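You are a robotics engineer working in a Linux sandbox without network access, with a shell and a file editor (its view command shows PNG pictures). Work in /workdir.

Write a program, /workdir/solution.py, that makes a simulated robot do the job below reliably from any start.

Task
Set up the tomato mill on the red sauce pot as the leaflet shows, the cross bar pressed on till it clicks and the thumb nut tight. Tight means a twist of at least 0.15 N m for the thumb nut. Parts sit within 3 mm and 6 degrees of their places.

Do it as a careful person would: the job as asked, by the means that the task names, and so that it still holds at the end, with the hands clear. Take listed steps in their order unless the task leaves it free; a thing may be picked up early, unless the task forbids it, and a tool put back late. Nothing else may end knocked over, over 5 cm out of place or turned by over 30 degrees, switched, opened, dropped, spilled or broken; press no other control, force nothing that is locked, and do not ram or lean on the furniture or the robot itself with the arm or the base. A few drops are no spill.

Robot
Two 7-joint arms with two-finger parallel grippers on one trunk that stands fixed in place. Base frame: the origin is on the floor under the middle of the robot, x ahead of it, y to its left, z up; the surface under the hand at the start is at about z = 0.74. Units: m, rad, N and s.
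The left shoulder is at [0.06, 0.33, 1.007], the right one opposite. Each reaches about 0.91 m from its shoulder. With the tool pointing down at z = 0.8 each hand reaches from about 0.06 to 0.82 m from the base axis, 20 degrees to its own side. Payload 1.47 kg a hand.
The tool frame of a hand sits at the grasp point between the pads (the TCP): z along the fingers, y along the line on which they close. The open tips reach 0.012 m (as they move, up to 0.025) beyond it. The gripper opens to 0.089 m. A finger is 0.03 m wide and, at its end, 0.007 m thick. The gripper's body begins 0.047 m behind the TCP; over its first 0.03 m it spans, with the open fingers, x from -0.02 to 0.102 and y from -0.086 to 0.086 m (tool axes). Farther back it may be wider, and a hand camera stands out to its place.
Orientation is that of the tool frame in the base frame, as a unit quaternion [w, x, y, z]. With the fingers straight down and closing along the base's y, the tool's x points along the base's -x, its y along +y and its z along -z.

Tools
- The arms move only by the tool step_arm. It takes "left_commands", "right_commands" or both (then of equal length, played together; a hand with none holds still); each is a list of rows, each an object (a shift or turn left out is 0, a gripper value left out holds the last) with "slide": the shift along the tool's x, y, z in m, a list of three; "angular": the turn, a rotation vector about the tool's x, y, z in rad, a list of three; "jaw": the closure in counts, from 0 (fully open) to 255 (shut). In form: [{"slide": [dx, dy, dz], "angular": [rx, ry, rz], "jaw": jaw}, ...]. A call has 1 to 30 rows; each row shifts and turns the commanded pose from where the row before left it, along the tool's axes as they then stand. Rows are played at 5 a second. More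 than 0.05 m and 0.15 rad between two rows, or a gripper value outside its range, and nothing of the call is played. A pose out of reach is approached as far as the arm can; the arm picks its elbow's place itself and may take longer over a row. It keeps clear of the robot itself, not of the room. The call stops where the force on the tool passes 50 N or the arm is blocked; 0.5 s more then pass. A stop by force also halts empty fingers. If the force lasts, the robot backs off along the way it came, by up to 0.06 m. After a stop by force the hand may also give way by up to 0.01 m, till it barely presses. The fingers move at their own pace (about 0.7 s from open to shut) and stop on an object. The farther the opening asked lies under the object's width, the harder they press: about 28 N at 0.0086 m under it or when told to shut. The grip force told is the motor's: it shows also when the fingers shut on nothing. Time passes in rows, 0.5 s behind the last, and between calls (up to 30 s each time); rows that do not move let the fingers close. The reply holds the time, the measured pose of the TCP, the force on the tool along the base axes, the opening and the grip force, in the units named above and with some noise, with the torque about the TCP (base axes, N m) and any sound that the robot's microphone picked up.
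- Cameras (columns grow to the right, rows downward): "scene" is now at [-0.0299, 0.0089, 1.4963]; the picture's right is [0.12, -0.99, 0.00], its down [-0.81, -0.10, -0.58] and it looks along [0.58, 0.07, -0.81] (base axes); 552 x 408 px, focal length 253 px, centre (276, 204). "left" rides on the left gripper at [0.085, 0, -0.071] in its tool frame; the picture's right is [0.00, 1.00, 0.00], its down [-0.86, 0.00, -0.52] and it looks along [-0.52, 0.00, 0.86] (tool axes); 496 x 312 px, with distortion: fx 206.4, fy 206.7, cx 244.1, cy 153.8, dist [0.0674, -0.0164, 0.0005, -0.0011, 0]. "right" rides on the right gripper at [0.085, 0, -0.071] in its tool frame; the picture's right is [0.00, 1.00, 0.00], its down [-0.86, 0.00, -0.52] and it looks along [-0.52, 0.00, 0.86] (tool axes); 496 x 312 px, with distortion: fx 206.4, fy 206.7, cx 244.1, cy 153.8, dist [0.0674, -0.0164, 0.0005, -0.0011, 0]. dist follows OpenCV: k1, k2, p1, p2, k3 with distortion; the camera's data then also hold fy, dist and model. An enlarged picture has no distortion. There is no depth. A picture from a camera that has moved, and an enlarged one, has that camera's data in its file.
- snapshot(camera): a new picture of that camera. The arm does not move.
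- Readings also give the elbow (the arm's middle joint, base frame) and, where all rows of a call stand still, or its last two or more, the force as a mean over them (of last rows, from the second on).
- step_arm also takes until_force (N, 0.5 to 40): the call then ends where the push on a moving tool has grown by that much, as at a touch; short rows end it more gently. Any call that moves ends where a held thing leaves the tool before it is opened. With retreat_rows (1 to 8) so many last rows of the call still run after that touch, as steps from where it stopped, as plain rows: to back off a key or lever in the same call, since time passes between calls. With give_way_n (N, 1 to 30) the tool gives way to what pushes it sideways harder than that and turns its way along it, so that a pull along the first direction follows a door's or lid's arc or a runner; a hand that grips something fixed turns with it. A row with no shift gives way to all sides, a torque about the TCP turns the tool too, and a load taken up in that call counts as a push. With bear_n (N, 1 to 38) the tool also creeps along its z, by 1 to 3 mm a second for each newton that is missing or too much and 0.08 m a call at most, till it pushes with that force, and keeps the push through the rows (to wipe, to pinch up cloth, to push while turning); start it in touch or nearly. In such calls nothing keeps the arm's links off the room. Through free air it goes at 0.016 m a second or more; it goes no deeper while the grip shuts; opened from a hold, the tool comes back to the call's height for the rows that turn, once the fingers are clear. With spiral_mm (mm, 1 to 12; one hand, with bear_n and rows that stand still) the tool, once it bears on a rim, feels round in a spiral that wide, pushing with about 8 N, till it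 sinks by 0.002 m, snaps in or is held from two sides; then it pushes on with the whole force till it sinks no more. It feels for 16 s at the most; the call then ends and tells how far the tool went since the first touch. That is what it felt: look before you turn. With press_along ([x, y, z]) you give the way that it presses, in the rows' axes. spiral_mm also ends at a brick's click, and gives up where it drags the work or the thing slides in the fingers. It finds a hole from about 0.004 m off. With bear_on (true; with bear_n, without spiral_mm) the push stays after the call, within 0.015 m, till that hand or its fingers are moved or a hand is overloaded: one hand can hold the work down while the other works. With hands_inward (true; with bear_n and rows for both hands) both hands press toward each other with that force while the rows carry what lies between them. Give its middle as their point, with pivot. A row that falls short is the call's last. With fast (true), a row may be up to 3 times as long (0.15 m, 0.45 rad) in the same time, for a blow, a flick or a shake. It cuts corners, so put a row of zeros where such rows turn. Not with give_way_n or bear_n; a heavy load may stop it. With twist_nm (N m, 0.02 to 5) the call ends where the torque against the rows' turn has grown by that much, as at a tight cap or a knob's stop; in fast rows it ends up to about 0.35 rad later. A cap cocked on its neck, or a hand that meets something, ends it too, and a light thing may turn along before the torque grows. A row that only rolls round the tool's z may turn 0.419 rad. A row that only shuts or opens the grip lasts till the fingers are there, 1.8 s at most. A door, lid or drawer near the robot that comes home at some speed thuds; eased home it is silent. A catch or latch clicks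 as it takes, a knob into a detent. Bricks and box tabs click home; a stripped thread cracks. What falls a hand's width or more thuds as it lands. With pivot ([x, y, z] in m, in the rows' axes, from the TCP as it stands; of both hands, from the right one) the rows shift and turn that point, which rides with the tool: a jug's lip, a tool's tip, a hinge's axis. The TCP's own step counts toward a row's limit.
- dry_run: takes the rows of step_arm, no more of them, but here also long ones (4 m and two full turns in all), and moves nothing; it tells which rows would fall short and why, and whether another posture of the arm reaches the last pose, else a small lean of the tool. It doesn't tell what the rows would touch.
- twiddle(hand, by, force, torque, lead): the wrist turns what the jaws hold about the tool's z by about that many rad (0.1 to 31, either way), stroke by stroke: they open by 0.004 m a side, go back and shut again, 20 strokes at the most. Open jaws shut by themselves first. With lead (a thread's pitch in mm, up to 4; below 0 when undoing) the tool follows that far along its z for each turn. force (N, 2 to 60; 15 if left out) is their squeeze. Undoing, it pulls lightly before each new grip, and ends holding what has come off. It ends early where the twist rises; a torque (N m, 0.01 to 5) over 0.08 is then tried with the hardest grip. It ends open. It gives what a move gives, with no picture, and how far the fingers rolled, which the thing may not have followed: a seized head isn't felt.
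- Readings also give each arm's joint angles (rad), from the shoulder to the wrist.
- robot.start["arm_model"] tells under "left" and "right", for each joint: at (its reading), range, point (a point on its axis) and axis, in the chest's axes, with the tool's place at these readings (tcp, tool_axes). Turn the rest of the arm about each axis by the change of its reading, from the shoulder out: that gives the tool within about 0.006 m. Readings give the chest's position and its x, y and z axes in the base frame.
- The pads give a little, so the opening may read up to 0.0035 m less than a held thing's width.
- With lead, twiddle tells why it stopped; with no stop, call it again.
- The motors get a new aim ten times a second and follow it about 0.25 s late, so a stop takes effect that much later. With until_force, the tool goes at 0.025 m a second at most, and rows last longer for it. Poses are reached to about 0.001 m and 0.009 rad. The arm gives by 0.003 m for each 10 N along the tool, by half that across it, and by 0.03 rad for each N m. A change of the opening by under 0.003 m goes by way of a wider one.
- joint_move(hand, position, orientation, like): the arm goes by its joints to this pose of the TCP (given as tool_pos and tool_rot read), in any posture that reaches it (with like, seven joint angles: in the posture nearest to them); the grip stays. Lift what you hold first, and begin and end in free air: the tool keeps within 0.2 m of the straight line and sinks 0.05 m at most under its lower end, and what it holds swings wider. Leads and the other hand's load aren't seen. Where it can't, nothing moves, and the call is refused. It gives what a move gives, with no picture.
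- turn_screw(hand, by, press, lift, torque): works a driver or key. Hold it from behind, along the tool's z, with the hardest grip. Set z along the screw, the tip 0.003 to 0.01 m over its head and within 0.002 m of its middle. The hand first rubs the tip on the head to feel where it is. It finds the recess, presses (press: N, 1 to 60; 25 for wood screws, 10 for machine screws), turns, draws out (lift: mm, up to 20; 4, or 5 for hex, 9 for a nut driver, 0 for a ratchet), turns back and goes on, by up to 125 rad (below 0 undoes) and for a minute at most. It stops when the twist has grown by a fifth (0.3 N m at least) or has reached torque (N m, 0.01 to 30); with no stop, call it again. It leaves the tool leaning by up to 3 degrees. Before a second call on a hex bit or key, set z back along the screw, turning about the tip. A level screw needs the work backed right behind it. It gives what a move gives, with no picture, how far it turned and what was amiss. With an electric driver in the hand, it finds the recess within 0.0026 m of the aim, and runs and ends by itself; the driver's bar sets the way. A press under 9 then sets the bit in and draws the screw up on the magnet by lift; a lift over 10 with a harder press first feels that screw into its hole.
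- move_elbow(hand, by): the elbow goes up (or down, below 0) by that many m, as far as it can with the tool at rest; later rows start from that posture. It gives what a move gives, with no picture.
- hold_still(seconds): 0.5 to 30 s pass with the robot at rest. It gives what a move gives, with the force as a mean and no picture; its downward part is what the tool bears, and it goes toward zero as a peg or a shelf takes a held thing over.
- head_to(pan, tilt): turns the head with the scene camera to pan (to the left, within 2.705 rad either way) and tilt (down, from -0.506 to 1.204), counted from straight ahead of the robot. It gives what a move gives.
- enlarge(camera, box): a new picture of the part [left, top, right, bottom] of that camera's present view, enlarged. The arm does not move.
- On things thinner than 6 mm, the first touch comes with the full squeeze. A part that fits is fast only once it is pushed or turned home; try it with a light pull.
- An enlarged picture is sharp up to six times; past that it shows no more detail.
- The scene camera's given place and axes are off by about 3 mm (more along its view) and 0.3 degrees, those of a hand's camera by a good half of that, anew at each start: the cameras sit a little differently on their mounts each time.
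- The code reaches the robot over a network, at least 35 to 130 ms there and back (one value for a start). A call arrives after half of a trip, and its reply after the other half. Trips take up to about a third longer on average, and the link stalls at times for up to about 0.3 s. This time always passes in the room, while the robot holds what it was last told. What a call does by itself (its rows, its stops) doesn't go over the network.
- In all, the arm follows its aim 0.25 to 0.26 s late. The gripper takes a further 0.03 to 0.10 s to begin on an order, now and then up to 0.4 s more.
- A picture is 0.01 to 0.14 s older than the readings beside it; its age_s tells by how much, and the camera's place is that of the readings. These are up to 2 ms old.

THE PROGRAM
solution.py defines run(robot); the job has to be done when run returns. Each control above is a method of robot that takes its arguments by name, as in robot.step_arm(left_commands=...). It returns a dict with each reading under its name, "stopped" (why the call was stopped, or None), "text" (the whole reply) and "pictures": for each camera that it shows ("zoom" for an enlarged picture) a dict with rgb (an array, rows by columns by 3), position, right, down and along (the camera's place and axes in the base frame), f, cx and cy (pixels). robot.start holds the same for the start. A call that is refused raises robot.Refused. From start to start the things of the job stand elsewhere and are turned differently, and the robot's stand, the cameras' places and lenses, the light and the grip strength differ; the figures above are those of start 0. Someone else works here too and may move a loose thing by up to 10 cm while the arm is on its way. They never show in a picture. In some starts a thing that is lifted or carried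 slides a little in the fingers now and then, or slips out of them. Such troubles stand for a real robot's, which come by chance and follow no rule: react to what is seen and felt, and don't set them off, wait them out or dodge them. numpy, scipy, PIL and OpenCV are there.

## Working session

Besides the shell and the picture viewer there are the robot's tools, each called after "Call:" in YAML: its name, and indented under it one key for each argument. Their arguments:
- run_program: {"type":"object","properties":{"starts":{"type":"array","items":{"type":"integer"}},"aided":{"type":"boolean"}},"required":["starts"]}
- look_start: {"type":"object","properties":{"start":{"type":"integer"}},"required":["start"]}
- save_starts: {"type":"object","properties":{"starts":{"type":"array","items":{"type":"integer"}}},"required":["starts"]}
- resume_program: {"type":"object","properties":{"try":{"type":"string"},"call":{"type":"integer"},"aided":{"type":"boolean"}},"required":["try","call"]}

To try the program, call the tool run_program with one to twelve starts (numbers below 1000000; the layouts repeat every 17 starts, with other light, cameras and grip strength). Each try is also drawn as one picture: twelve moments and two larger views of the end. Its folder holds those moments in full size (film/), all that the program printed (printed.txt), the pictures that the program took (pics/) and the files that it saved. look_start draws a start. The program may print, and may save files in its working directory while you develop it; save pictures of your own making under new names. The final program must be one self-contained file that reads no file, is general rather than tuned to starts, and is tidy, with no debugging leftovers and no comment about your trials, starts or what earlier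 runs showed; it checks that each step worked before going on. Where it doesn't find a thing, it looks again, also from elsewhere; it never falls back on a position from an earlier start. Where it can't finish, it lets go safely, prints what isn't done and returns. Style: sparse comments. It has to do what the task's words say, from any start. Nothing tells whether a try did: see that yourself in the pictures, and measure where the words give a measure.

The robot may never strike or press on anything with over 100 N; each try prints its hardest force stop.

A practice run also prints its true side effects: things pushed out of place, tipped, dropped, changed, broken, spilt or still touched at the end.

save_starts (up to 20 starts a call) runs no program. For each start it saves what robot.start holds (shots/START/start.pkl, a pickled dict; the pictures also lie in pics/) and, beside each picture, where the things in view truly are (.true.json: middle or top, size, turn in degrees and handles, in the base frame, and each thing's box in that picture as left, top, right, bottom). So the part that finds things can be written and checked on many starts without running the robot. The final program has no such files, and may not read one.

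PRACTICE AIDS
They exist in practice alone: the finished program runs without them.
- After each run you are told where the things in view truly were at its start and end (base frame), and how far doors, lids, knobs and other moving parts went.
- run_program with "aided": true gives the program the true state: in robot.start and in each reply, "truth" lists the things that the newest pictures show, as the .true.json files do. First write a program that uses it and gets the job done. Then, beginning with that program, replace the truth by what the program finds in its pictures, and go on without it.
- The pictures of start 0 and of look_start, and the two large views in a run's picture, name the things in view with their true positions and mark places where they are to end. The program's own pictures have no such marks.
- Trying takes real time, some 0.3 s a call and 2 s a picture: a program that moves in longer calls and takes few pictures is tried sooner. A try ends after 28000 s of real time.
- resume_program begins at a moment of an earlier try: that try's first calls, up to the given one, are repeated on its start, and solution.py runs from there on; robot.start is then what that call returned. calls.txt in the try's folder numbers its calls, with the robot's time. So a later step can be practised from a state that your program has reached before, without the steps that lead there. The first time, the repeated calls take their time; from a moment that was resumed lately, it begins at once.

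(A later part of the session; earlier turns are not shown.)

```bash
cd /workdir; for r in 037_start49 037_start215; do echo == $r; grep -n -E 'put_on bar|does not go' runs/$r/log.txt | head; done; n=$(grep -n 'does not go' runs/037_start215/log.txt | head -1 | cut -d: -f1); m=$(grep -n 'put_on bar' runs/037_start215/log.txt | head -1 | cut -d: -f1); sed -n "$((m-14)),$((m+45))p" runs/037_start215/log.txt | cut -c1-170
```

```text
== 037_start49
247:340 -- put_on bar call 239
456:508 >>> setback: the bar does not go into its place
487:553 -- put_on bar call 474
== 037_start215
268:397 -- put_on bar call 265
476:565 >>> setback: the bar does not go into its place
508:612 -- put_on bar call 499
    #252 step_arm r t377.7 p[394.7, -229.1, 769.3] F[-0.2, 0.2, -0.5] M[0.01, 0.0, 0.02] gap 36.6 q3 -0.03 
    #253 step_arm r t379.8 p[395.5, -230.0, 837.4] F[0.1, -0.2, 0.6] M[0.0, 0.01, 0.02] gap 36.6 q3 0.03 
    #254 joint_move r t382.0 p[427.0, -223.8, 895.5] F[-1.8, 0.5, 0.4] M[-0.01, 0.04, 0.0] gap 36.6 q3 0.11 
    #256 joint_move r t385.0 p[400.0, -217.5, 895.6] F[-0.3, 0.5, 0.0] M[-0.02, 0.0, -0.02] gap 36.6 q3 0.04 
    #257 joint_move r t387.5 p[360.1, -186.2, 888.9] F[0.3, 0.1, -0.9] M[-0.06, 0.01, 0.0] gap 36.6 q3 -0.03 
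388 MATCH#40 bar ok [0.95 0.92] (395.8,-227.9,740.0) y45.2 l0.0 ERR(-0.2,0.1,-0.1) dy0.2 tilt0 cpu0 
388 PLAN bar  tilt 0 pitch 0 yaw 45 gap 38 q [ 0.3  -0.17  0.    2.65  0.    0.67 -0.49] cpu0
    #259 joint_move r t389.5 p[395.7, -227.8, 836.1] F[-0.3, 0.2, 0.0] M[-0.02, -0.02, -0.01] gap 36.6 q3 -0.01 
    #261 step_arm r t390.3 p[395.7, -227.6, 836.6] F[0.0, 0.5, 0.8] M[-0.01, 0.0, 0.02] gap 36.6 q3 -0.01 
    #262 step_arm r t393.9 p[396.1, -229.0, 767.1] F[0.1, 0.1, -0.4] M[0.05, -0.04, 0.01] gap 36.6 q3 -0.01 
    #263 step_arm r t395.1 p[396.0, -229.1, 767.0] F[-0.1, 0.5, 0.0] M[0.07, -0.08, 0.0] gap 23.9 q3 -0.01 
395 GRASP#41 bar ok [0.96 0.92 0.93] (395.8,-227.9,739.9) y45.2 l0.0 ERR(-0.2,0.1,-0.1) dy0.2 tilt0 gap 23.9
    #264 step_arm r t397.1 p[396.0, -228.1, 796.4] F[0.5, 0.4, -1.1] M[0.02, 0.03, -0.02] gap 23.9 q3 -0.00 
397 HAND#42 bar ok [0.85, 0.85, 0.85, 0.85] d [-0.   0.2  0.9] [-0.  -0.3 -0. ] (396.5,-227.9,768.4) y45.2 l0.3 ERR(0.5,0.1,-1.1) dy0.2 tilt0 cpu0
397 -- put_on bar call 265
    #266 joint_move r t399.8 p[460.3, -229.9, 1010.2] F[0.0, -0.1, -1.4] M[-0.01, 0.02, 0.01] gap 23.9 q3 -0.02 
    #267 joint_move r t402.2 p[547.2, 30.1, 984.8] F[-0.2, -0.2, -1.0] M[0.0, 0.01, 0.0] gap 23.9 q3 0.00 
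402 BASE#43 bowl MOVED [0.65] (546.3,31.2,803.9) y-1.5 l0.4 ERR(0.2,0.4,-0.2) dy174.5 tilt0 gap 23.9
402 HAND#44 bar ok [0.77, 0.77, 0.77, 0.77] d [-0.1 -0.7  0.4] [ 0.1 -0.1 -0.2] (546.6,30.6,956.4) y93.9 l0.1 ERR(0.6,-0.4,-0.7) dy-0.1 tilt0 cpu1
    #270 step_arm r t404.1 p[547.1, 28.6, 983.4] F[0.7, 0.1, -0.9] M[0.03, -0.01, 0.0] gap 23.9 q3 -0.01 
    #271 step_arm r t406.6 p[546.4, 30.1, 964.4] F[-0.2, -0.3, -1.1] M[-0.02, -0.01, 0.02] gap 23.9 q3 -0.01 
407 HAND#45 bar ok [0.81, 0.81, 0.74, 0.81] d [-0.3  0.3 -0.3] [-0.1  0.1  0.2] (546.1,30.4,936.3) y88.2 l0.1 ERR(0.1,-0.6,-1.0) dy0.2 tilt0 cpu1
    #273 step_arm r t408.6 p[545.5, 30.2, 964.0] F[-0.8, -0.2, -0.9] M[0.01, 0.01, 0.02] gap 23.9 q3 -0.01 
409 -- insert call 273
    #274 step_arm r t409.4 p[546.7, 31.3, 961.9] F[0.1, 0.3, -0.8] M[0.05, 0.02, -0.03] gap 23.9 q3 -0.01 
    #275 step_arm r t410.2 p[546.3, 32.0, 959.1] F[-0.3, 0.0, -0.8] M[-0.03, 0.01, 0.01] gap 23.9 q3 -0.01 
    #276 step_arm r t410.9 p[546.3, 30.8, 956.4] F[-0.6, 0.3, -0.4] M[0.01, -0.02, 0.01] gap 23.9 q3 -0.01 
    #277 step_arm r t411.7 p[547.3, 31.9, 954.1] F[0.0, 0.1, -1.0] M[-0.03, 0.0, 0.02] gap 23.9 q3 -0.01 
    #278 step_arm r t412.4 p[547.4, 30.7, 952.3] F[0.0, 0.5, -1.2] M[-0.01, 0.0, 0.03] gap 23.9 q3 -0.01 
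    #279 step_arm r t413.2 p[547.1, 30.8, 949.8] F[0.0, -0.7, -1.1] M[0.0, 0.0, -0.01] gap 23.9 q3 -0.01 
    #280 step_arm r t414.0 p[545.4, 30.7, 946.5] F[1.0, 0.0, -1.1] M[0.03, 0.01, 0.0] gap 23.9 q3 -0.00 
    #281 step_arm r t414.8 p[546.9, 31.7, 945.0] F[0.8, -0.4, -0.4] M[-0.01, 0.03, 0.02] gap 23.9 q3 -0.00 
    #282 step_arm r t415.5 p[546.5, 30.6, 942.0] F[-0.9, -0.1, -1.3] M[0.0, 0.01, 0.0] gap 23.9 q3 -0.00 
    #283 step_arm r t416.3 p[546.5, 30.7, 939.3] F[0.3, -0.1, -1.2] M[0.03, 0.0, -0.02] gap 23.9 q3 -0.00 
    #284 step_arm r t417.0 p[545.4, 30.8, 935.5] F[0.2, 0.9, -0.5] M[0.01, 0.0, -0.03] gap 23.9 q3 -0.00 
    #285 step_arm r t417.8 p[546.0, 30.6, 933.5] F[0.3, 0.2, -1.1] M[0.02, 0.01, 0.01] gap 23.9 q3 -0.00 
    #286 step_arm r t418.6 p[546.8, 31.7, 931.0] F[-0.7, -1.2, -1.7] M[0.0, -0.02, 0.0] gap 23.9 q3 -0.00 
    #287 step_arm r t419.3 p[546.7, 30.8, 928.5] F[0.1, 0.6, -0.6] M[0.05, 0.02, 0.02] gap 23.9 q3 -0.00 
    #288 step_arm r t420.1 p[547.1, 31.1, 927.7] F[-0.8, 0.8, 2.4] M[-0.22, -0.03, 0.0] gap 23.9 q3 -0.00 
    #289 step_arm r t420.9 p[547.2, 31.1, 927.7] F[-1.0, -1.2, 6.6] M[-0.23, 0.02, 0.03] gap 23.9 q3 -0.00 
    #290 step_arm r t421.6 p[545.8, 30.7, 931.4] F[-0.7, 0.1, -0.8] M[-0.03, 0.02, 0.03] gap 23.9 q3 0.00 
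    #291 step_arm r t422.4 p[544.9, 30.8, 930.6] F[0.3, -0.3, -1.0] M[0.02, 0.0, 0.02] gap 23.9 q3 0.00 
    #292 step_arm r t423.1 p[545.2, 31.7, 928.0] F[0.1, -0.1, -1.2] M[-0.02, -0.03, 0.01] gap 23.9 q3 0.00 
    #293 step_arm r t423.9 p[546.0, 31.7, 927.7] F[-0.1, 0.0, -0.6] M[-0.05, 0.0, 0.02] gap 23.9 q3 0.00 
    #294 step_arm r t424.7 p[547.3, 31.8, 927.8] F[-1.2, 0.0, 2.3] M[-0.08, 0.03, -0.02] gap 23.9 q3 0.00 
    #295 step_arm r t425.4 p[547.3, 31.8, 927.8] F[-0.1, 1.9, 3.9] M[-0.14, -0.04, -0.03] gap 23.9 q3 0.00 
    #296 step_arm r t426.3 p[545.9, 31.5, 931.4] F[0.1, 0.1, -1.0] M[-0.01, 0.03, 0.02] gap 23.9 q3 0.00 
    #297 step_arm r t427.1 p[545.0, 30.6, 929.8] F[-0.3, 0.2, -1.7] M[-0.02, -0.01, -0.02] gap 23.9 q3 0.00 
    #298 step_arm r t427.9 p[546.2, 31.8, 928.5] F[0.1, -0.4, -0.7] M[-0.04, -0.02, 0.0] gap 23.9 q3 0.00 
    #299 step_arm r t428.6 p[546.6, 31.8, 927.9] F[0.7, -0.2, 0.6] M[-0.15, -0.01, 0.0] gap 23.9 q3 0.00 
    #300 step_arm r t429.4 p[546.5, 31.7, 927.9] F[-1.7, -0.2, 3.3] M[-0.08, 0.02, -0.05] gap 23.9 q3 0.00 
    #301 step_arm r t430.2 p[545.2, 30.8, 932.2] F[-1.2, -0.4, -0.2] M[0.02, 0.0, -0.02] gap 23.9 q3 0.00 
    #302 step_arm r t430.9 p[545.5, 30.1, 930.6] F[0.1, 0.9, -0.9] M[-0.01, 0.01, -0.03] gap 23.9 q3 0.00 
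    #303 step_arm r t431.7 p[545.8, 30.9, 928.8] F[-0.1, -0.7, -1.1] M[0.02, 0.0, 0.01] gap 23.9 q3 0.01 
    #304 step_arm r t432.5 p[545.8, 31.6, 928.4] F[0.1, 0.2, -1.7] M[-0.01, -0.01, 0.03] gap 23.9 q3 0.01 
    #305 step_arm r t433.2 p[545.7, 30.9, 927.7] F[-0.5, 1.4, 0.6] M[0.17, 0.01, -0.01] gap 23.9 q3 0.01 
    #306 step_arm r t434.0 p[545.7, 30.7, 927.7] F[-1.1, -0.1, 2.8] M[-0.07, 0.04, -0.01] gap 23.9 q3 0.01 
    #307 step_arm r t434.8 p[545.8, 31.7, 931.4] F[-0.3, 0.5, -0.8] M[-0.02, 0.03, 0.03] gap 23.9 q3 0.01 
    #308 step_arm r t435.5 p[545.9, 30.7, 929.0] F[-0.2, -0.1, -1.5] M[0.01, 0.0, -0.02] gap 23.9 q3 0.01 
    #309 step_arm r t436.3 p[546.0, 30.8, 928.4] F[0.2, 0.1, -1.2] M[-0.01, -0.01, -0.01] gap 23.9 q3 0.01 
```

```bash
cd /workdir; f=runs/037_start215/log.txt; sed -n 314,540p $f | grep -v '^    #' | cut -c1-170; sed -n 314,475p $f | grep '^    #' | awk '{print $1,$5,$6,$7,$8,$9,$10,$11,$12,$13}' | awk -F'[][, ]+' '$8>2.5' | cut -c1-110 | head -50; grep -E 'MATCH.*bowl|BASE' $f | cut -c1-150
```

```text
464 BASE#46 bowl ok [0.65] (546.7,31.0,804.0) y-1.9 l0.4 ERR(0.7,0.1,-0.0) dy174.1 tilt0 gap 23.9
464 HAND#47 bar ok [0.81, 0.81, 0.81, 0.81] d [-0.2  0.3 -0.1] [-0.1 -0.5  0. ] (547.9,32.4,957.4) y88.7 l0.4 ERR(-0.1,-0.6,-2.3) dy-0.3 tilt0 cpu0
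467 HAND#48 bar ok [0.83, 0.83, 0.84, 0.8] d [-0.2  0.1 -0.2] [-0.   0.1  0.1] (545.5,29.6,936.1) y88.8 l0.2 ERR(0.5,-1.4,-1.3) dy-0.2 tilt0 cpu0
469 -- insert call 348
565 >>> setback: the bar does not go into its place
565 -- back_off call 470
566 -- set_aside call 471
580 -- back_off call 477
580 -- install bar call 477
586 MATCH#49 bowl ok [0.74 0.67] (546.4,31.8,804.1) y-175.8 l0.2 ERR(0.6,1.1,0.2) dy0.2 tilt0 cpu3 
593 MATCH#50 spring ok [0.64 0.73] (548.9,31.7,853.2) y-140.1 l0.1 ERR(1.8,-0.4,-1.0) dy0.0 tilt0 cpu0 
593 MATCH#51 paddle ok [0.41 0.59] (546.8,32.2,821.4) y156.9 l1.9 ERR(1.6,-0.4,10.0) dy-177.1 tilt0 cpu1 
593 POSTURE [ 0.25  0.02  0.    2.19 -0.    0.58 -0.27] [0.396, 0.024, -0.15, 2.189, 0.005, 0.579, -0.281]
601 MATCH#52 bar ok [0.92 0.78] (607.8,-196.3,740.0) y45.0 l0.0 ERR(-0.2,-0.3,0.0) dy0.0 tilt0 cpu1 
601 PLAN bar  tilt 0 pitch 0 yaw -135 gap 38 q [ 0.24  0.46  0.    1.82 -0.    0.87  2.6 ] cpu0
610 GRASP#53 bar ok [0.93 0.76 0.93] (607.9,-196.4,740.0) y45.0 l0.0 ERR(-0.1,-0.4,-0.0) dy0.0 tilt0 gap 24.2
612 HAND#54 bar ok [0.88, 0.88, 0.88, 0.88] d [-0.   0.2  0.5] [-0.  -0.3  0. ] (607.9,-197.3,768.3) y45.0 l0.2 ERR(-0.1,-0.3,-1.1) dy0.0 tilt0 cpu0
612 -- put_on bar call 499
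616 BASE#55 bowl ok [0.79] (546.4,31.6,803.9) y-175.8 l0.2 ERR(0.6,0.9,-0.0) dy0.2 tilt0 gap 24.2
616 HAND#56 bar ok [0.79, 0.79, 0.8, 0.79] d [-0.2 -0.2  0.3] [ 0.  -0.   0.1] (550.9,29.8,955.4) y94.4 l0.3 ERR(-0.1,-0.2,-1.1) dy0.4 tilt0 cpu0
620 HAND#57 bar ok [0.75, 0.75, 0.75, 0.74] d [-0.2  0.3  0.1] [-0.1 -0.3 -0.1] (551.3,30.3,935.8) y94.3 l0.6 ERR(-0.7,0.3,-1.3) dy0.3 tilt0 cpu0
622 -- insert call 507
44 MATCH#0 bowl ok [0.86 0.75 0.67 0.61] (664.6,420.0,740.0) y-160.7 l0.0 ERR(0.4,1.1,0.2) dy0.3 tilt0 cpu6 [-0.1 -1.1 -2.2  0.5 -0.6 -0.7]
62 MATCH#2 bowl ok [0.85 0.81] (664.4,420.3,740.0) y-160.8 l0.0 ERR(0.2,1.3,0.1) dy0.2 tilt0 cpu3 
82 BASE#5 pot ok [0.74] (546.9,32.0,740.3) y-175.8 l0.1 ERR(-1.1,0.1,0.3) dy0.2 tilt0 gap 5.1
106 MATCH#8 bowl ok [0.87 0.77] (546.6,32.0,804.0) y-175.9 l0.4 ERR(0.5,1.5,-0.2) dy0.1 tilt0 cpu1 
125 MATCH#9 bowl ok [0.85 0.7  0.74 0.74] (546.7,31.7,804.0) y4.1 l0.1 ERR(0.8,1.1,0.2) dy-179.9 tilt0 cpu5 [ 0.7 -2.1 -2.8  1.  -0.6  1.8]
152 BASE#13 bowl ok [0.71] (546.3,30.9,803.9) y4.3 l0.1 ERR(0.4,0.3,0.0) dy-179.7 tilt0 gap 14.0
177 MATCH#17 bowl ok [0.7  0.76] (546.5,31.6,803.7) y4.0 l0.4 ERR(0.4,0.9,-0.4) dy-180.0 tilt0 cpu1 
242 BASE#25 bowl ok [0.74] (546.6,31.7,803.6) y4.1 l0.4 ERR(0.5,0.9,-0.5) dy-179.9 tilt0 gap 10.0
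301 BASE#32 bowl ok [0.44] (546.7,31.2,804.0) y3.5 l0.3 ERR(0.6,0.5,-0.1) dy179.5 tilt0 gap 17.1
346 MATCH#37 bowl ok [0.7  0.76] (546.8,31.5,803.9) y3.9 l0.4 ERR(0.7,0.7,-0.2) dy179.9 tilt0 cpu1 
402 BASE#43 bowl MOVED [0.65] (546.3,31.2,803.9) y-1.5 l0.4 ERR(0.2,0.4,-0.2) dy174.5 tilt0 gap 23.9
464 BASE#46 bowl ok [0.65] (546.7,31.0,804.0) y-1.9 l0.4 ERR(0.7,0.1,-0.0) dy174.1 tilt0 gap 23.9
586 MATCH#49 bowl ok [0.74 0.67] (546.4,31.8,804.1) y-175.8 l0.2 ERR(0.6,1.1,0.2) dy0.2 tilt0 cpu3 
616 BASE#55 bowl ok [0.79] (546.4,31.6,803.9) y-175.8 l0.2 ERR(0.6,0.9,-0.0) dy0.2 tilt0 gap 24.2
676 BASE#58 bowl ok [0.8] (546.1,32.0,803.9) y-175.7 l0.2 ERR(0.4,1.2,-0.0) dy0.3 tilt0 gap 24.2
774 BASE#66 bowl ok [0.76] (546.9,31.1,804.1) y-175.8 l0.2 ERR(0.1,0.3,0.1) dy0.2 tilt0 gap 22.1
824 BASE#74 bowl ok [0.75] (546.7,31.0,804.2) y-176.0 l0.2 ERR(-0.2,0.2,0.2) dy-0.0 tilt0 gap 25.5
1087 MATCH#81 bowl ok [0.6  0.63 0.62] (546.2,30.6,804.5) y-176.2 l0.1 ERR(0.3,-0.1,0.5) dy-0.2 tilt0 cpu2 [ 0.7 -2.1 -2.8  1.  -0.6  1.8]
1126 MATCH#85 bowl ok [0.62 0.65 0.59] (547.7,32.4,804.5) y-175.6 l0.1 ERR(-0.2,0.7,0.6) dy0.4 tilt0 cpu2 [ 0.7 -2.1 -2.8  1.  -0.6  1.8]
```

```bash
cd /workdir; f=runs/037_start49/log.txt; sed -n 247,520p $f | grep -v '^    #' | cut -c1-170; sed -n 247,456p $f | grep '^    #' | awk '{print $1,$5,$6,$7,$8,$9,$10,$11,$12,$13}' | awk -F'[][, ]+' '$8>2.5' | cut -c1-110 | head -50; grep -E 'MATCH.*bowl|BASE' $f | cut -c1-150
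```

```text
340 -- put_on bar call 239
344 BASE#39 bowl ok [0.62] (632.2,7.3,803.9) y-178.0 l0.4 ERR(1.4,-0.3,-0.1) dy-0.0 tilt0 gap 23.7
344 HAND#40 bar ok [0.71, 0.7, 0.7, 0.71] d [0.  0.3 0.4] [-0.  -0.5  0.1] (632.4,8.0,957.0) y-87.9 l0.4 ERR(0.4,-13.0,0.2) dy0.1 tilt0 cpu0
347 HAND#41 bar ok [0.7, 0.7, 0.7, 0.71] d [-0.  -0.4 -0.2] [ 0.1  0.5 -0.1] (631.8,7.8,938.0) y-87.8 l0.5 ERR(0.8,-13.2,-1.0) dy0.2 tilt1 cpu0
349 -- insert call 247
395 BASE#42 bowl ok [0.84] (631.8,7.1,804.1) y-177.9 l0.4 ERR(0.9,-0.4,0.1) dy0.1 tilt0 gap 23.7
395 HAND#43 bar ok [0.71, 0.7, 0.73, 0.71] d [0.1 0.3 0.2] [-0.1  0.6  0.1] (631.3,8.6,955.2) y-87.8 l0.5 ERR(0.3,-13.4,-1.7) dy0.2 tilt0 cpu0
398 HAND#44 bar ok [0.73, 0.73, 0.71, 0.73] d [-0.1 -0.2 -0.3] [ 0.  -1.3 -0.1] (632.5,5.6,936.3) y-87.7 l1.3 ERR(0.5,-14.3,-3.1) dy0.3 tilt0 cpu0
400 -- insert call 312
508 >>> setback: the bar does not go into its place
508 -- back_off call 445
510 -- set_aside call 446
523 -- back_off call 452
523 -- install bar call 452
528 MATCH#45 bowl ok [0.71 0.73] (631.3,7.3,803.6) y-177.9 l0.2 ERR(0.5,-0.5,-0.4) dy0.1 tilt0 cpu3 
535 MATCH#46 spring ok [0.63 0.71] (632.4,9.0,848.0) y26.5 l0.3 ERR(-0.5,0.1,-6.2) dy0.0 tilt0 cpu0 
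535 MATCH#47 paddle ok [0.76 0.75] (632.8,8.0,810.5) y116.0 l0.1 ERR(-0.3,0.0,-0.5) dy-0.0 tilt0 cpu1 
541 MATCH#48 bar ok [0.78 0.88] (312.8,127.5,740.0) y-45.0 l0.0 ERR(-1.2,-0.5,-0.0) dy-0.0 tilt0 cpu0 
541 PLAN bar  tilt 0 pitch 0 yaw 135 gap 38 q [ 1.07  0.34  0.    2.    0.    0.8  -1.29] cpu0
551 GRASP#49 bar ok [0.71 0.89 0.72] (313.1,127.4,740.0) y-45.0 l0.0 ERR(-0.9,-0.6,-0.0) dy0.0 tilt0 gap 24.2
553 HAND#50 bar ok [0.85, 0.86, 0.85, 0.86] d [-0.1 -0.3  0.7] [ 0.  -0.6  0.1] (313.7,128.0,770.0) y-45.0 l0.5 ERR(-0.3,0.1,-2.1) dy-0.0 tilt0 cpu0
553 -- put_on bar call 474
556 BASE#51 bowl ok [0.74] (631.9,7.7,803.9) y-177.9 l0.2 ERR(1.1,-0.1,-0.1) dy0.1 tilt0 gap 24.2
556 HAND#52 bar ok [0.78, 0.78, 0.78, 0.78] d [0.1 0.2 0.5] [-0.   0.   0.1] (633.2,7.1,955.8) y-87.9 l0.2 ERR(0.2,-0.9,0.7) dy0.1 tilt0 cpu0
560 HAND#53 bar ok [0.84, 0.83, 0.75, 0.84] d [-0.3 -0.1 -0.2] [ 0.  -0.1  0. ] (632.7,7.4,936.2) y-87.9 l0.3 ERR(-0.2,-0.6,-0.2) dy0.1 tilt0 cpu0
562 -- insert call 482
49 MATCH#0 bowl ok [0.89 0.81 0.79 0.82] (490.4,245.0,740.2) y84.8 l0.2 ERR(-0.2,-0.1,0.1) dy-0.2 tilt0 cpu6 [-0.3  0.7  2.6 -2.9  2.7  3.1]
66 MATCH#2 bowl ok [0.89 0.85] (490.1,245.3,740.1) y84.8 l0.1 ERR(-0.4,0.1,0.1) dy-0.2 tilt0 cpu3 
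92 BASE#5 pot ok [0.67] (633.8,8.1,740.4) y3.3 l0.0 ERR(-1.2,-0.0,0.3) dy-0.7 tilt0 gap 4.4
117 MATCH#8 bowl ok [0.86 0.74] (632.1,7.7,803.9) y-177.9 l0.4 ERR(1.1,0.1,-0.2) dy0.1 tilt0 cpu1 
132 MATCH#9 bowl ok [0.89 0.72 0.8  0.6 ] (631.4,7.3,804.1) y-177.9 l0.1 ERR(0.4,-0.5,0.2) dy0.1 tilt0 cpu6 [ 0.2  0.5  1.6  0.5 -0.2  0.2]
162 BASE#13 bowl ok [0.74] (631.0,6.8,803.7) y-177.8 l0.1 ERR(-0.0,-0.9,-0.2) dy0.2 tilt0 gap 13.8
184 MATCH#17 bowl ok [0.85 0.84] (631.2,7.3,803.7) y-177.9 l0.2 ERR(0.4,-0.6,-0.4) dy0.1 tilt0 cpu1 
213 BASE#21 bowl ok [0.63] (631.5,6.3,804.0) y-177.8 l0.2 ERR(0.6,-1.6,0.0) dy0.2 tilt0 gap 10.2
264 BASE#28 bowl MOVED [0.87] (630.7,9.3,803.8) y-177.7 l0.2 ERR(-0.1,1.4,-0.2) dy0.3 tilt0 gap 16.9
304 MATCH#33 bowl ok [0.84 0.85] (631.5,7.0,804.0) y-177.7 l0.4 ERR(0.7,-0.5,0.0) dy0.3 tilt0 cpu1 
344 BASE#39 bowl ok [0.62] (632.2,7.3,803.9) y-178.0 l0.4 ERR(1.4,-0.3,-0.1) dy-0.0 tilt0 gap 23.7
395 BASE#42 bowl ok [0.84] (631.8,7.1,804.1) y-177.9 l0.4 ERR(0.9,-0.4,0.1) dy0.1 tilt0 gap 23.7
528 MATCH#45 bowl ok [0.71 0.73] (631.3,7.3,803.6) y-177.9 l0.2 ERR(0.5,-0.5,-0.4) dy0.1 tilt0 cpu3 
556 BASE#51 bowl ok [0.74] (631.9,7.7,803.9) y-177.9 l0.2 ERR(1.1,-0.1,-0.1) dy0.1 tilt0 gap 24.2
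644 BASE#61 bowl ok [0.77] (631.5,7.6,803.9) y-177.9 l0.2 ERR(0.7,-0.2,-0.1) dy0.1 tilt0 gap 22.2
706 BASE#69 bowl MOVED [0.6] (632.4,7.1,803.9) y-173.8 l0.2 ERR(0.5,-0.7,-0.1) dy4.2 tilt0 gap 25.3
939 MATCH#76 bowl ok [0.53 0.64 0.59] (632.3,8.5,804.1) y-177.9 l0.0 ERR(0.4,0.6,0.3) dy0.1 tilt0 cpu2 [ 0.2  0.5  1.6  0.5 -0.2  0.2]
978 MATCH#80 bowl ok [0.52 0.63 0.6 ] (635.5,6.2,804.2) y-177.1 l0.0 ERR(0.6,0.5,0.3) dy-0.1 tilt0 cpu2 [ 0.2  0.5  1.6  0.5 -0.2  0.2]
1018 MATCH#84 bowl ok [0.57 0.62 0.62] (634.3,6.6,804.4) y-177.3 l0.0 ERR(0.3,-0.2,0.5) dy-0.3 tilt0 cpu2 [ 0.2  0.5  1.6  0.5 -0.2  0.2]
```

```bash
cd /workdir; f=runs/037_start49/log.txt; sed -n 205,250p $f | cut -c1-170; cat dev/lib.py; cat src/30_vision.py
```

```text
    #200 step_arm r t289.6 p[630.4, 8.4, 910.2] F[1.2, -1.0, -0.5] M[-0.05, 0.0, -0.01] gap 16.9 q3 0.02 
    #201 step_arm r t290.3 p[630.6, 8.5, 906.0] F[-0.2, -1.0, 0.2] M[-0.02, -0.04, 0.01] gap 16.9 q3 0.02 
    #202 step_arm r t291.1 p[630.7, 8.4, 903.7] F[-0.3, 0.1, 0.1] M[-0.03, -0.05, -0.01] gap 16.9 q3 0.02 
    #203 step_arm r t291.8 p[630.5, 7.9, 901.1] F[0.2, -0.4, 0.2] M[-0.02, 0.01, -0.02] gap 16.9 q3 0.02 
    #204 step_arm r t292.6 p[630.7, 9.1, 898.8] F[0.4, -0.7, 0.6] M[-0.05, -0.01, -0.01] gap 16.9 q3 0.02 
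    #205 step_arm r t293.3 p[630.6, 9.3, 897.9] F[0.0, -0.3, 0.6] M[-0.04, -0.03, 0.02] gap 16.9 q3 0.02 
    #206 step_arm r t294.1 p[631.2, 8.2, 895.9] F[0.4, 0.0, 1.2] M[-0.01, 0.02, 0.01] gap 16.9 q3 0.02 
    #207 step_arm r t294.9 p[631.5, 7.0, 894.8] F[0.7, -0.3, -0.8] M[0.0, -0.03, 0.01] gap 16.9 q3 0.02 
    #208 step_arm r t295.6 p[630.7, 8.1, 893.6] F[-0.1, -0.7, 0.1] M[0.01, 0.01, 0.01] gap 16.9 q3 0.02 
    #209 step_arm r t296.8 p[630.7, 8.1, 893.5] F[0.5, -0.3, 0.1] M[-0.02, 0.0, 0.01] gap 28.8 q3 0.02 
    #210 step_arm r t299.3 p[630.8, 7.7, 997.5] F[0.0, -0.2, -0.8] M[-0.02, 0.03, 0.01] gap 28.8 q3 0.02 
    #211 joint_move r t300.8 p[597.4, 14.2, 985.0] F[0.3, -0.4, -0.8] M[-0.01, 0.01, -0.05] gap 28.8 q3 0.00 
    #215 joint_move r t303.8 p[597.6, 16.2, 984.8] F[2.2, 0.0, 0.7] M[0.0, 0.0, -0.03] gap 28.8 q3 -0.03 
304 MATCH#31 spring ok [0.68 0.69] (632.4,8.4,853.7) y23.1 l2.2 ERR(0.5,0.1,-0.7) dy0.0 tilt0 cpu0 
304 MATCH#32 paddle ok [0.75 0.73] (632.8,7.7,810.4) y115.9 l0.1 ERR(0.7,-0.2,-0.6) dy-0.1 tilt0 cpu1 
304 MATCH#33 bowl ok [0.84 0.85] (631.5,7.0,804.0) y-177.7 l0.4 ERR(0.7,-0.5,0.0) dy0.3 tilt0 cpu1 
304 -- install bar call 218
    #219 joint_move r t309.4 p[617.6, -405.3, 895.1] F[-0.7, -0.1, 0.2] M[-0.04, -0.01, -0.01] gap 28.8 q3 -0.02 
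    #221 joint_move r t312.2 p[627.6, -373.6, 888.0] F[-1.5, 0.1, 0.0] M[0.03, 0.0, -0.01] gap 28.8 q3 -0.00 
312 MATCH#34 bar ok [0.84 0.86] (640.2,-426.2,740.0) y170.2 l0.0 ERR(0.2,-0.2,-0.0) dy0.2 tilt0 cpu0 
312 PLAN bar  tilt 0 pitch 0 yaw -10 gap 38 q [-0.16  0.53  0.    1.7   0.    0.91  0.01] cpu0
    #223 step_arm r t314.7 p[627.6, -374.4, 888.1] F[0.0, -0.6, 0.9] M[0.01, 0.0, 0.0] gap 37.8 q3 -0.00 
    #224 joint_move r t316.0 p[640.5, -425.7, 836.7] F[0.8, 0.2, 0.4] M[-0.04, -0.03, 0.01] gap 37.8 q3 -0.01 
    #226 step_arm r t316.8 p[639.6, -425.6, 836.8] F[0.5, 0.0, -0.3] M[-0.02, -0.02, 0.0] gap 37.8 q3 -0.01 
    #227 step_arm r t320.6 p[640.8, -426.5, 772.2] F[0.1, 0.8, 0.7] M[0.0, -0.01, 0.02] gap 37.8 q3 -0.01 ["stopped in row 16 (right hand): the force on the tool changed 
321 GRASP#35 bar the hand met something on its way to the bar [0.83 0.86 0.92] (640.1,-426.3,740.0) y170.3 l0.0 ERR(0.1,-0.3,-0.1) dy0.3 tilt0 gap 37.8
321 >>> setback: the hand met something on its way to the bar
321 -- back_off call 227
    #228 step_arm r t324.8 p[639.9, -426.6, 901.4] F[1.1, -0.5, -0.5] M[0.02, -0.03, 0.0] gap 37.8 q3 -0.02 
325 -- back_off call 228
325 -- install bar call 228
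    #229 joint_move r t326.7 p[611.2, -417.2, 895.3] F[0.2, -0.4, 0.6] M[0.05, 0.03, -0.02] gap 37.8 q3 0.01 
    #231 joint_move r t329.6 p[588.2, -441.3, 888.9] F[0.7, 0.3, -1.1] M[0.01, 0.0, 0.01] gap 37.8 q3 -0.08 
330 MATCH#36 bar ok [0.78 0.6 ] (671.0,-400.7,739.9) y171.2 l0.0 ERR(-14.0,2.3,-0.1) dy0.2 tilt0 cpu0 
330 PLAN bar  tilt 0 pitch 0 yaw -9 gap 38 q [-0.12  0.62  0.    1.55  0.    0.96  0.04] cpu0
    #233 joint_move r t332.5 p[670.9, -401.0, 835.9] F[0.3, -0.2, -0.4] M[0.0, 0.0, 0.03] gap 37.8 q3 0.00 
    #235 step_arm r t333.4 p[671.8, -400.0, 836.3] F[0.6, 0.7, 0.5] M[0.01, -0.01, -0.01] gap 37.8 q3 0.00 
    #236 step_arm r t336.9 p[671.8, -400.2, 766.6] F[-0.5, 0.5, 0.2] M[0.0, 0.0, -0.01] gap 37.8 q3 0.00 
    #237 step_arm r t338.1 p[671.9, -400.2, 766.5] F[-0.1, 0.2, 0.5] M[-0.02, 0.16, -0.04] gap 23.7 q3 0.00 
338 GRASP#37 bar ok [0.79 0.57 0.74] (671.4,-400.7,739.8) y171.2 l0.0 ERR(-13.6,2.3,-0.2) dy0.2 tilt0 gap 23.7
    #238 step_arm r t340.0 p[672.7, -401.0, 795.6] F[0.5, 0.3, -0.9] M[0.01, 0.01, 0.01] gap 23.7 q3 0.00 
340 HAND#38 bar ok [0.71, 0.7, 0.71, 0.7] d [0.1 0.1 0.5] [-0.  -0.4  0.1] (672.3,-401.0,768.4) y171.1 l0.4 ERR(-13.6,2.0,-1.5) dy0.1 tilt0 cpu0
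340 -- put_on bar call 239
    #240 joint_move r t342.9 p[609.6, -9.8, 1039.8] F[0.3, 0.2, -0.4] M[-0.06, -0.01, -0.02] gap 23.7 q3 0.01 
    #241 joint_move r t343.8 p[632.1, 8.1, 984.7] F[-0.9, 0.0, -1.3] M[-0.01, -0.02, -0.02] gap 23.7 q3 0.02 
344 BASE#39 bowl ok [0.62] (632.2,7.3,803.9) y-178.0 l0.4 ERR(1.4,-0.3,-0.1) dy-0.0 tilt0 gap 23.7
import glob,pickle,sys,json,time,os
for _f in sorted(glob.glob('/workdir/src/[1-8]*.py')): exec(compile(open(_f).read(),_f,'exec'))
np.set_printoptions(precision=4,suppress=True,linewidth=160)
def from_truth(t):
    n=t['name'].split()[-1]; y=t['yaw']*DEG; c=np.array(t['centre'],float); c[2]=t['foot_top_z'][0]
    if n=='bowl': y+=TURN/4; c-=0.052*heading(y)
    if n=='crank': c-=0.041*heading(y)
    return frame(c,rot(y*Z))
def tdict(tr): return {t['name'].split()[-1]:t for t in (tr.values() if isinstance(tr,dict) else tr)}
def overlay(v,items,sc=2,others=(),gamma=0.75,crop=False,label=None):
    im=cv2.resize(v.rgb[...,::-1],None,fx=sc,fy=sc,interpolation=cv2.INTER_CUBIC); im=(255*(im/255.)**gamma).astype(np.uint8); us=[]
    for sh,T in items:
        p,a=v.edges(sh,T,others)
        if not len(p): continue
        u=(v.project(place(T,p))+.5)*sc-.5; us.append(u)
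        for x in np.round(u).astype(int): cv2.circle(im,tuple(x),0 if sc<1.9 else 1,(0,255,0),-1)
    if crop and us:
        u=np.vstack(us); lo=np.maximum(u.min(0)-25,0).astype(int); hi=(u.max(0)+25).astype(int); im=im[lo[1]:hi[1],lo[0]:hi[0]].copy()
    if label: cv2.putText(im,label,(3,13),0,0.45,(0,255,255),1)
    return im
def sheet(ims,cols,out='/tmp/a.png'):
    H=max(i.shape[0] for i in ims);W=max(i.shape[1] for i in ims)
    ims=[cv2.copyMakeBorder(i,0,H-i.shape[0]+2,0,W-i.shape[1]+2,0) for i in ims]
    while len(ims)%cols: ims.append(np.zeros_like(ims[0]))
    cv2.imwrite(out,np.vstack([np.hstack(ims[i:i+cols]) for i in range(0,len(ims),cols)]))
def survey_data(k): return pickle.load(open(glob.glob('/workdir/runs/00[89]_start%d/survey.pkl'%(k+17))[0],'rb'))
def tcp(o,h='right'):
    q=o[h+'_tool_rot']; return frame(o[h+'_tool_pos'],Rotation.from_quat([*q[1:],q[0]]).as_matrix())
def show(T): return '%s yaw %.1f lean %.1f'%(np.round(T[:3,3]*1000,1),bearing(T[:,0])/DEG,lean(T)/DEG)
def tune(make,theta,steps,groups,rounds=4):
    """groups: [views,T,doubt,calibrate]"""
    def val(th):
        S=make(**th); return sum(agreement(g[0],S,g[1]).sum() for g in groups)/sum(len(g[0]) for g in groups)
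    for r in range(rounds):
        S=make(**theta)
        for g in groups: g[1]=fit(g[0],S,g[1],g[2],calibrate=g[3],reaches=(2,1,.7))
        for k in steps:
            d=np.array([-3,-2,-1,0,1,2,3])*steps[k]*(1 if r<2 else .5); v=[val({**theta,k:theta[k]+x}) for x in d]
            v=np.convolve(np.pad(v,1,'edge'),[.2,.6,.2],'valid'); theta[k]=round(float(theta[k]+d[np.argmax(v)]),2)
        print(round(val(theta),4),theta,flush=True)
    return make(**theta)
def logged(r): return pickle.load(open('/workdir/runs/'+r+'/log.pkl','rb'))
def recs(r):
    f=open(glob.glob('/workdir/runs/'+r+'*/rec.pkl')[0],'rb'); out=[]
    while True:
        try: out.append(pickle.load(f))
        except EOFError: return out
def views_of(rec,mount=None):
    m=rec['views'][0]['mount'].copy() if mount is None else mount; out=[]
    for d in rec['views']:
        R=d['nominal']; out.append(View(dict(rgb=cv2.imdecode(d['png'],1),f=d['f'],cx=d['middle'][0],cy=d['middle'][1],position=R[:3,3],right=R[:3,0],down=R[:3,1],along=R[:3,2]),m,d['fingers']))
    return out
# ---------------------------------------------------------------- matching shapes to pictures

def ranges(first, beyond):
    """All whole numbers of the given ranges, each with the index of its range."""
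    counts = np.maximum(beyond - first, 0)
    return np.arange(counts.sum()) + np.repeat(beyond - counts.cumsum(), counts), np.repeat(np.arange(len(counts)), counts)


def hidden(points, faces, strips=24):
    """Which points lie behind one of the triangles; both are in camera axes. They are paired strip by strip of the picture."""
    corners = faces.T.copy()
    corners = corners[..., corners[2].min(0) > 0.01]
    u = points.T[:2] / points[:, 2]
    origin = u.min(1, keepdims=True, initial=9)
    scale = strips / ((u - origin).max(initial=0) + 1e-6)
    u, (x, y) = (u - origin) * scale, (corners[:2] / corners[2] - origin[:, None]) * scale
    keys = np.floor(u[1]) * strips + u[0]
    order = keys.argsort()
    strip, j = ranges(y.min(0).clip(0, strips).astype(int), (y.max(0) + 1).clip(0, strips).astype(int))
    i, k = ranges(*(np.searchsorted(keys[order], strip * strips + end.clip(0, strips)[j]) for end in (x.min(0), x.max(0))))
    i, j = order[i], j[k]
    x, y = x.take(j, 1) - u[0, i], y.take(j, 1) - u[1, i]
    share = x[[1, 2, 0]] * y[[2, 0, 1]] - y[[1, 2, 0]] * x[[2, 0, 1]]
    share /= share.sum(0) + 1e-18
    covers = (share.min(0) > -1e-6) & ((share / corners[2].take(j, 1)).sum(0) * (points[i, 2] - 0.8 * MM) > 1)
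    return np.bincount(i[covers], minlength=len(points)) > 0


def disk(radius):
    return cv2.getStructuringElement(cv2.MORPH_ELLIPSE, (2 * radius + 1,) * 2)


def octant(angle):
    """Which of eight directions a line at that angle has."""
    return np.round(angle * 8 / np.pi).astype(int) % 8


def camera_axes(picture):
    return Rotation.from_matrix(np.transpose([picture[key] for key in ("right", "down", "along")])).as_matrix()


class View:
    """An undistorted picture with its camera. mount is the camera's correction, shared by all its pictures."""

    def __init__(self, picture, mount=np.zeros(6), fingers=np.zeros((0, 3, 3))):
        self.rgb, self.mount, self.fingers = picture["rgb"], mount, fingers
        self.f, self.middle = picture["f"], np.array([picture["cx"], picture["cy"]])
        self.size = np.array(self.rgb.shape[1::-1])
        self.nominal = frame(picture["position"], camera_axes(picture))
        lab = cv2.GaussianBlur(cv2.cvtColor(self.rgb.astype(np.float32) / 255, cv2.COLOR_RGB2Lab), (0, 0), 0.8)
        lab *= np.float32([1, 1.5, 1.5])
        gy, gx = np.gradient(lab, axis=(0, 1))
        self.tensor = np.stack([dot(gx, gx), dot(gx, gy), dot(gy, gy)], -1)
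        self.grain = max(4 * np.median(self.tensor[..., 0] + self.tensor[..., 2]), 0.6)
        self.maps = {}

    @property
    def pose(self):
        return self.nominal @ frame(self.mount[:3], rot(self.mount[3:]))

    def pixels(self, local):
        return self.f * local[..., :2] / np.maximum(local[..., 2:], MM) + self.middle

    def project(self, points):
        return self.pixels(place(inv(self.pose), points))

    def on_level(self, pixels, z):
        pose = self.pose
        rays = np.c_[(pixels - self.middle) / self.f, np.ones(len(pixels))] @ pose[:3, :3].T
        return pose[:3, 3] + rays * (z - pose[2, 3]) / rays[:, 2:]

    def edges(self, shape, T, others=(), cell=4):
        """The visible edge points of a shape at T (in its own frame), and the direction across each in the picture."""
        to_camera = inv(self.pose)
        M = to_camera @ T
        points, across = shape.outline(inv(M)[:3, 3])
        local = place(M, points)
        u = self.pixels(local)
        keep = np.flatnonzero((local[:, 2] > 0.02) & (u > 3).all(1) & (u < self.size - 4).all(1))
        faces = [place(M, shape.faces), place(to_camera, self.fingers)]
        faces += [place(to_camera @ pose, other.faces) for other, pose in others]
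        keep = keep[~hidden(local[keep], np.concatenate(faces))]
        keep = keep[np.unique((u[keep] // cell) @ [1, 4096], return_index=True)[1]]
        return points[keep], unit(across[keep] @ M[:2, :3].T)

    def discount(self, things):
        """Blots out the fingers, and the edges that these things account for."""
        blots = np.zeros((8, *self.size[::-1]), np.uint8)
        for shape, T in things:
            points, across = self.edges(shape, T, things, 1)
            column, row = self.project(place(T, points)).round().astype(int).T
            for error in (-0.25, 0, 0.25):
                blots[octant(bearing(across.T) + error), row, column] = 1
        xx, xy, yy = np.moveaxis(self.tensor, 2, 0)
        blot = np.choose(octant(np.arctan2(2 * xy, xx - yy) / 2), [cv2.dilate(b, disk(4)) for b in blots])
        for corners in self.project(self.fingers).clip(-9999, 9999).astype(np.int32):
            cv2.fillConvexPoly(blot, corners, 1)
        self.tensor[blot > 0], self.maps = 0, {}

    def peaks(self, u, across, reach):
        """Offsets and strengths (0 to 1) of the edges that cross each point's normal within reach pixels."""
        steps = np.arange(-np.ceil(reach) - 1, np.ceil(reach) + 1.1, 0.5)
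        along = across[:, ::-1] * [1, -1]
        grid = u[:, None, None] + steps[:, None, None] * across[:, None, None] + [[-1.5], [0], [1.5]] * along[:, None, None]
        samples = cv2.remap(self.tensor, grid.reshape(len(u), -1, 2).astype(np.float32), None, cv2.INTER_LINEAR)
        xx, xy, yy = np.moveaxis(samples[:, ::3] + samples[:, 1::3] + samples[:, 2::3], 2, 0) / 3
        nx, ny = across[:, :1], across[:, 1:]
        energy = xx * nx * nx + 2 * xy * nx * ny + yy * ny * ny
        g = np.sqrt(np.maximum(energy - 4 * (xx + yy - energy), 0))
        a, b, c = g[:, :-2], g[:, 1:-1], g[:, 2:]
        peak = (b > a) & (b >= c)
        return steps[1:-1] + peak * 0.25 * (a - c) / np.minimum(a - 2 * b + c, -1e-6), peak * b * b / (b * b + self.grain)

    def edge_maps(self, blur):
        """For eight directions, how strong an edge of that direction lies within blur pixels."""
        if blur not in self.maps:
            xx, xy, yy = np.moveaxis(self.tensor, 2, 0)
            energy, angle = np.hypot(xx - yy, 2 * xy), np.arctan2(2 * xy, xx - yy)
            strength = 255 * energy / (energy + 3 * self.grain)
            maps = [np.uint8(strength * np.maximum(np.cos(angle - np.float32(a)), 0) ** 2) for a in around(8)]
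            self.maps[blur] = np.stack([cv2.blur(cv2.dilate(m, disk(blur)), (blur | 1,) * 2) for m in maps])
        return self.maps[blur]

    def sweep(self, shape, T, shifts, blur, greed=0.0):
        """How well the shape's edges are matched at each shift from T; with greed, a pose counts more for showing more."""
        points, across = self.edges(shape, T, (), 2 * blur)
        if len(points) < 8:
            return np.zeros(len(shifts))
        every = slice(None, None, len(points) // 150 + 1)
        pose = self.pose
        x, y, z = np.float32(place(inv(pose) @ T, points[every]).T[:, None]) + np.float32((shifts @ pose[:3, :3]).T[..., None])
        zoom = np.float32(self.f) / np.maximum(z, MM)
        column, row = ((v * zoom + np.float32(middle + 0.5)).clip(0, int(size) - 1).astype(np.int32)
                       for v, middle, size in zip((x, y), self.middle, self.size))
        strengths = self.edge_maps(blur).take((octant(bearing(across[every].T)) * self.size[1] + row) * self.size[0] + column)
        return strengths.mean(1) / 255 * len(points) ** greed


def agreement(views, shape, T, others=()):
    """The share of the shape's edges that the picture bears out, for each view that should show some."""
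    shares = []
    for view in views:
        points, across = view.edges(shape, T, others)
        if len(points) >= 8:
            local = place(inv(view.pose) @ T, points)
            slack = np.hypot(0.8, 0.35 * MM * view.f / local[:, 2:])
            offsets, strengths = view.peaks(view.pixels(local), across, 2 * slack.max())
            shares.append((strengths * np.exp(-0.5 * (offsets / slack) ** 2)).max(1).mean())
    return np.array(shares or [0.0])


def fit(views, shape, start, doubt, others=(), prior=None, axes=np.eye(3), pivot=None, calibrate=False,
        reaches=(3, 1.5, 0.8)):
    """Pulls the shape's edges onto those in the views.

    doubt is how far the pose may be from prior: three shifts and three turns about pivot, along the given axes.
    With calibrate, the mount of the views' camera is fitted too.
    """
    T, prior, mount = start, start if prior is None else prior, views[0].mount
    pivot = shape.centre if pivot is None else pivot
    stiffness = np.zeros((12, 12))
    stiffness[:6, :6] = np.kron(np.eye(2), axes) @ np.diag(np.array(doubt) ** -2.0) @ np.kron(np.eye(2), axes.T)
    stiffness[6:, 6:] = np.diag(np.repeat([1.5 * MM, 0.005], 3) ** -2.0)
    for reach in reaches:
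        found = []
        for view in views:
            points, across = view.edges(shape, T, others)
            if len(points):
                local = place(inv(view.pose) @ T, points)
                pixel = np.median(local[:, 2]) / view.f
                window, u = max(2, reach * MM / pixel), view.pixels(local)
                offsets, strengths = view.peaks(u, across, window)
                found.append((view, points, across, dot(u, across)[:, None] + offsets, strengths, window, pixel))
        for narrowing in (0.7, 0.55, 0.45, 0.35, 0.3):
            centre = place(T, pivot)
            H = stiffness.copy()
            g = stiffness @ np.r_[place(prior, pivot) - centre, rotvec(prior @ inv(T)), -mount]
            for view, points, across, targets, strengths, window, pixel in found:
                pose, world = view.pose, place(T, points)
                local = place(inv(pose), world)
                misses = targets - dot(view.pixels(local), across)[:, None]
                weights = strengths / (1 + (misses / (window * narrowing)) ** 2) ** 2
                best = np.arange(len(points)), weights.argmax(1)
                slope = np.c_[across, -dot(across, local[:, :2]) / local[:, 2]] * view.f / local[:, 2:]
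                pull = slope @ pose[:3, :3].T
                J = np.c_[pull, np.cross(world - centre, pull), -slope * calibrate, np.cross(slope, local) * calibrate]
                w = weights[best] / (2 ** 2 + (0.6 * MM / pixel) ** 2)
                H += (J.T * w) @ J
                g += (J.T * w) @ misses[best]
            step = np.linalg.solve(H, g)
            T = frame(centre + step[:3], rot(step[3:6])) @ shifted(T, -centre)
            if calibrate:
                mount += step[6:]
    return T


def scan(views, shape, starts, shifts, step, keep=4, greed=0.0, floor=None):
    """The best few of the starting poses, each moved by the shift that suits the views best and keeps it over the floor."""
    distances = [norm(place(starts[0], shape.centre) - view.pose[:3, 3]) for view in views]
    blurs = [int(np.clip(0.6 * step * view.f / d + 0.5, 2, 7)) for view, d in zip(views, distances)]
    trials = []
    for T in starts:
        free = shifts
        if floor:
            points = place(T, shape.hull[::len(shape.hull) // 40]) + shifts[:, None]
            free = shifts[(points[..., 2] > floor(points) - step).all(1)]
        if len(free):
            scores = sum(view.sweep(shape, T, free, blur, greed) for view, blur in zip(views, blurs))
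            trials.append((scores.max(), shifted(T, free[scores.argmax()])))
    return [T for _, T in sorted(trials, key=lambda trial: -trial[0])[:keep]] or starts[:1]


def rummage(views, shape, others, spots, step, floor):
    """Poses, best first, of a part that has fallen any way round among the others, its middle near one of the spots."""
    for view in views:
        view.discount(others)
    random, middle = np.random.default_rng(), spots.mean(0)
    turns = random.normal(size=(int(np.clip(30000 * shape.radius, 350, 2000)), 4))
    turns[::3, :2] *= 0.3
    turns = Rotation.from_quat(turns).as_matrix()
    best = scan(views, shape, [frame(middle - R @ shape.centre, R) for R in turns], spots - middle, step, 30, 0.5, floor)
    for step, keep in ((0.8 * step, 20), (0.5 * step, 12), (0.35 * step, 8)):
        starts = list(best)
        for T, trial in product(best, range(24)):
            roll = rot(random.normal(0, 0.8) * X * (trial % 3 == 1) + random.normal(0, 1.2 * step / shape.radius, 3))
            starts.append(T @ spin(random.uniform(0, TURN) * (trial % 3 == 2)) @ frame(shape.centre - roll @ shape.centre, roll))
        best = scan(views, shape, starts, grid(*[spread(2 * step, step)] * 3), step, keep, 0.5, floor)
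    best = [fit(views, shape, T, [0.01, 0.01, 0.01, 0.2, 0.2, 0.2], others, reaches=(5, 3, 2, 1)) for T in best]
    return sorted(best, key=lambda T: -agreement(views, shape, T, others).mean())
```

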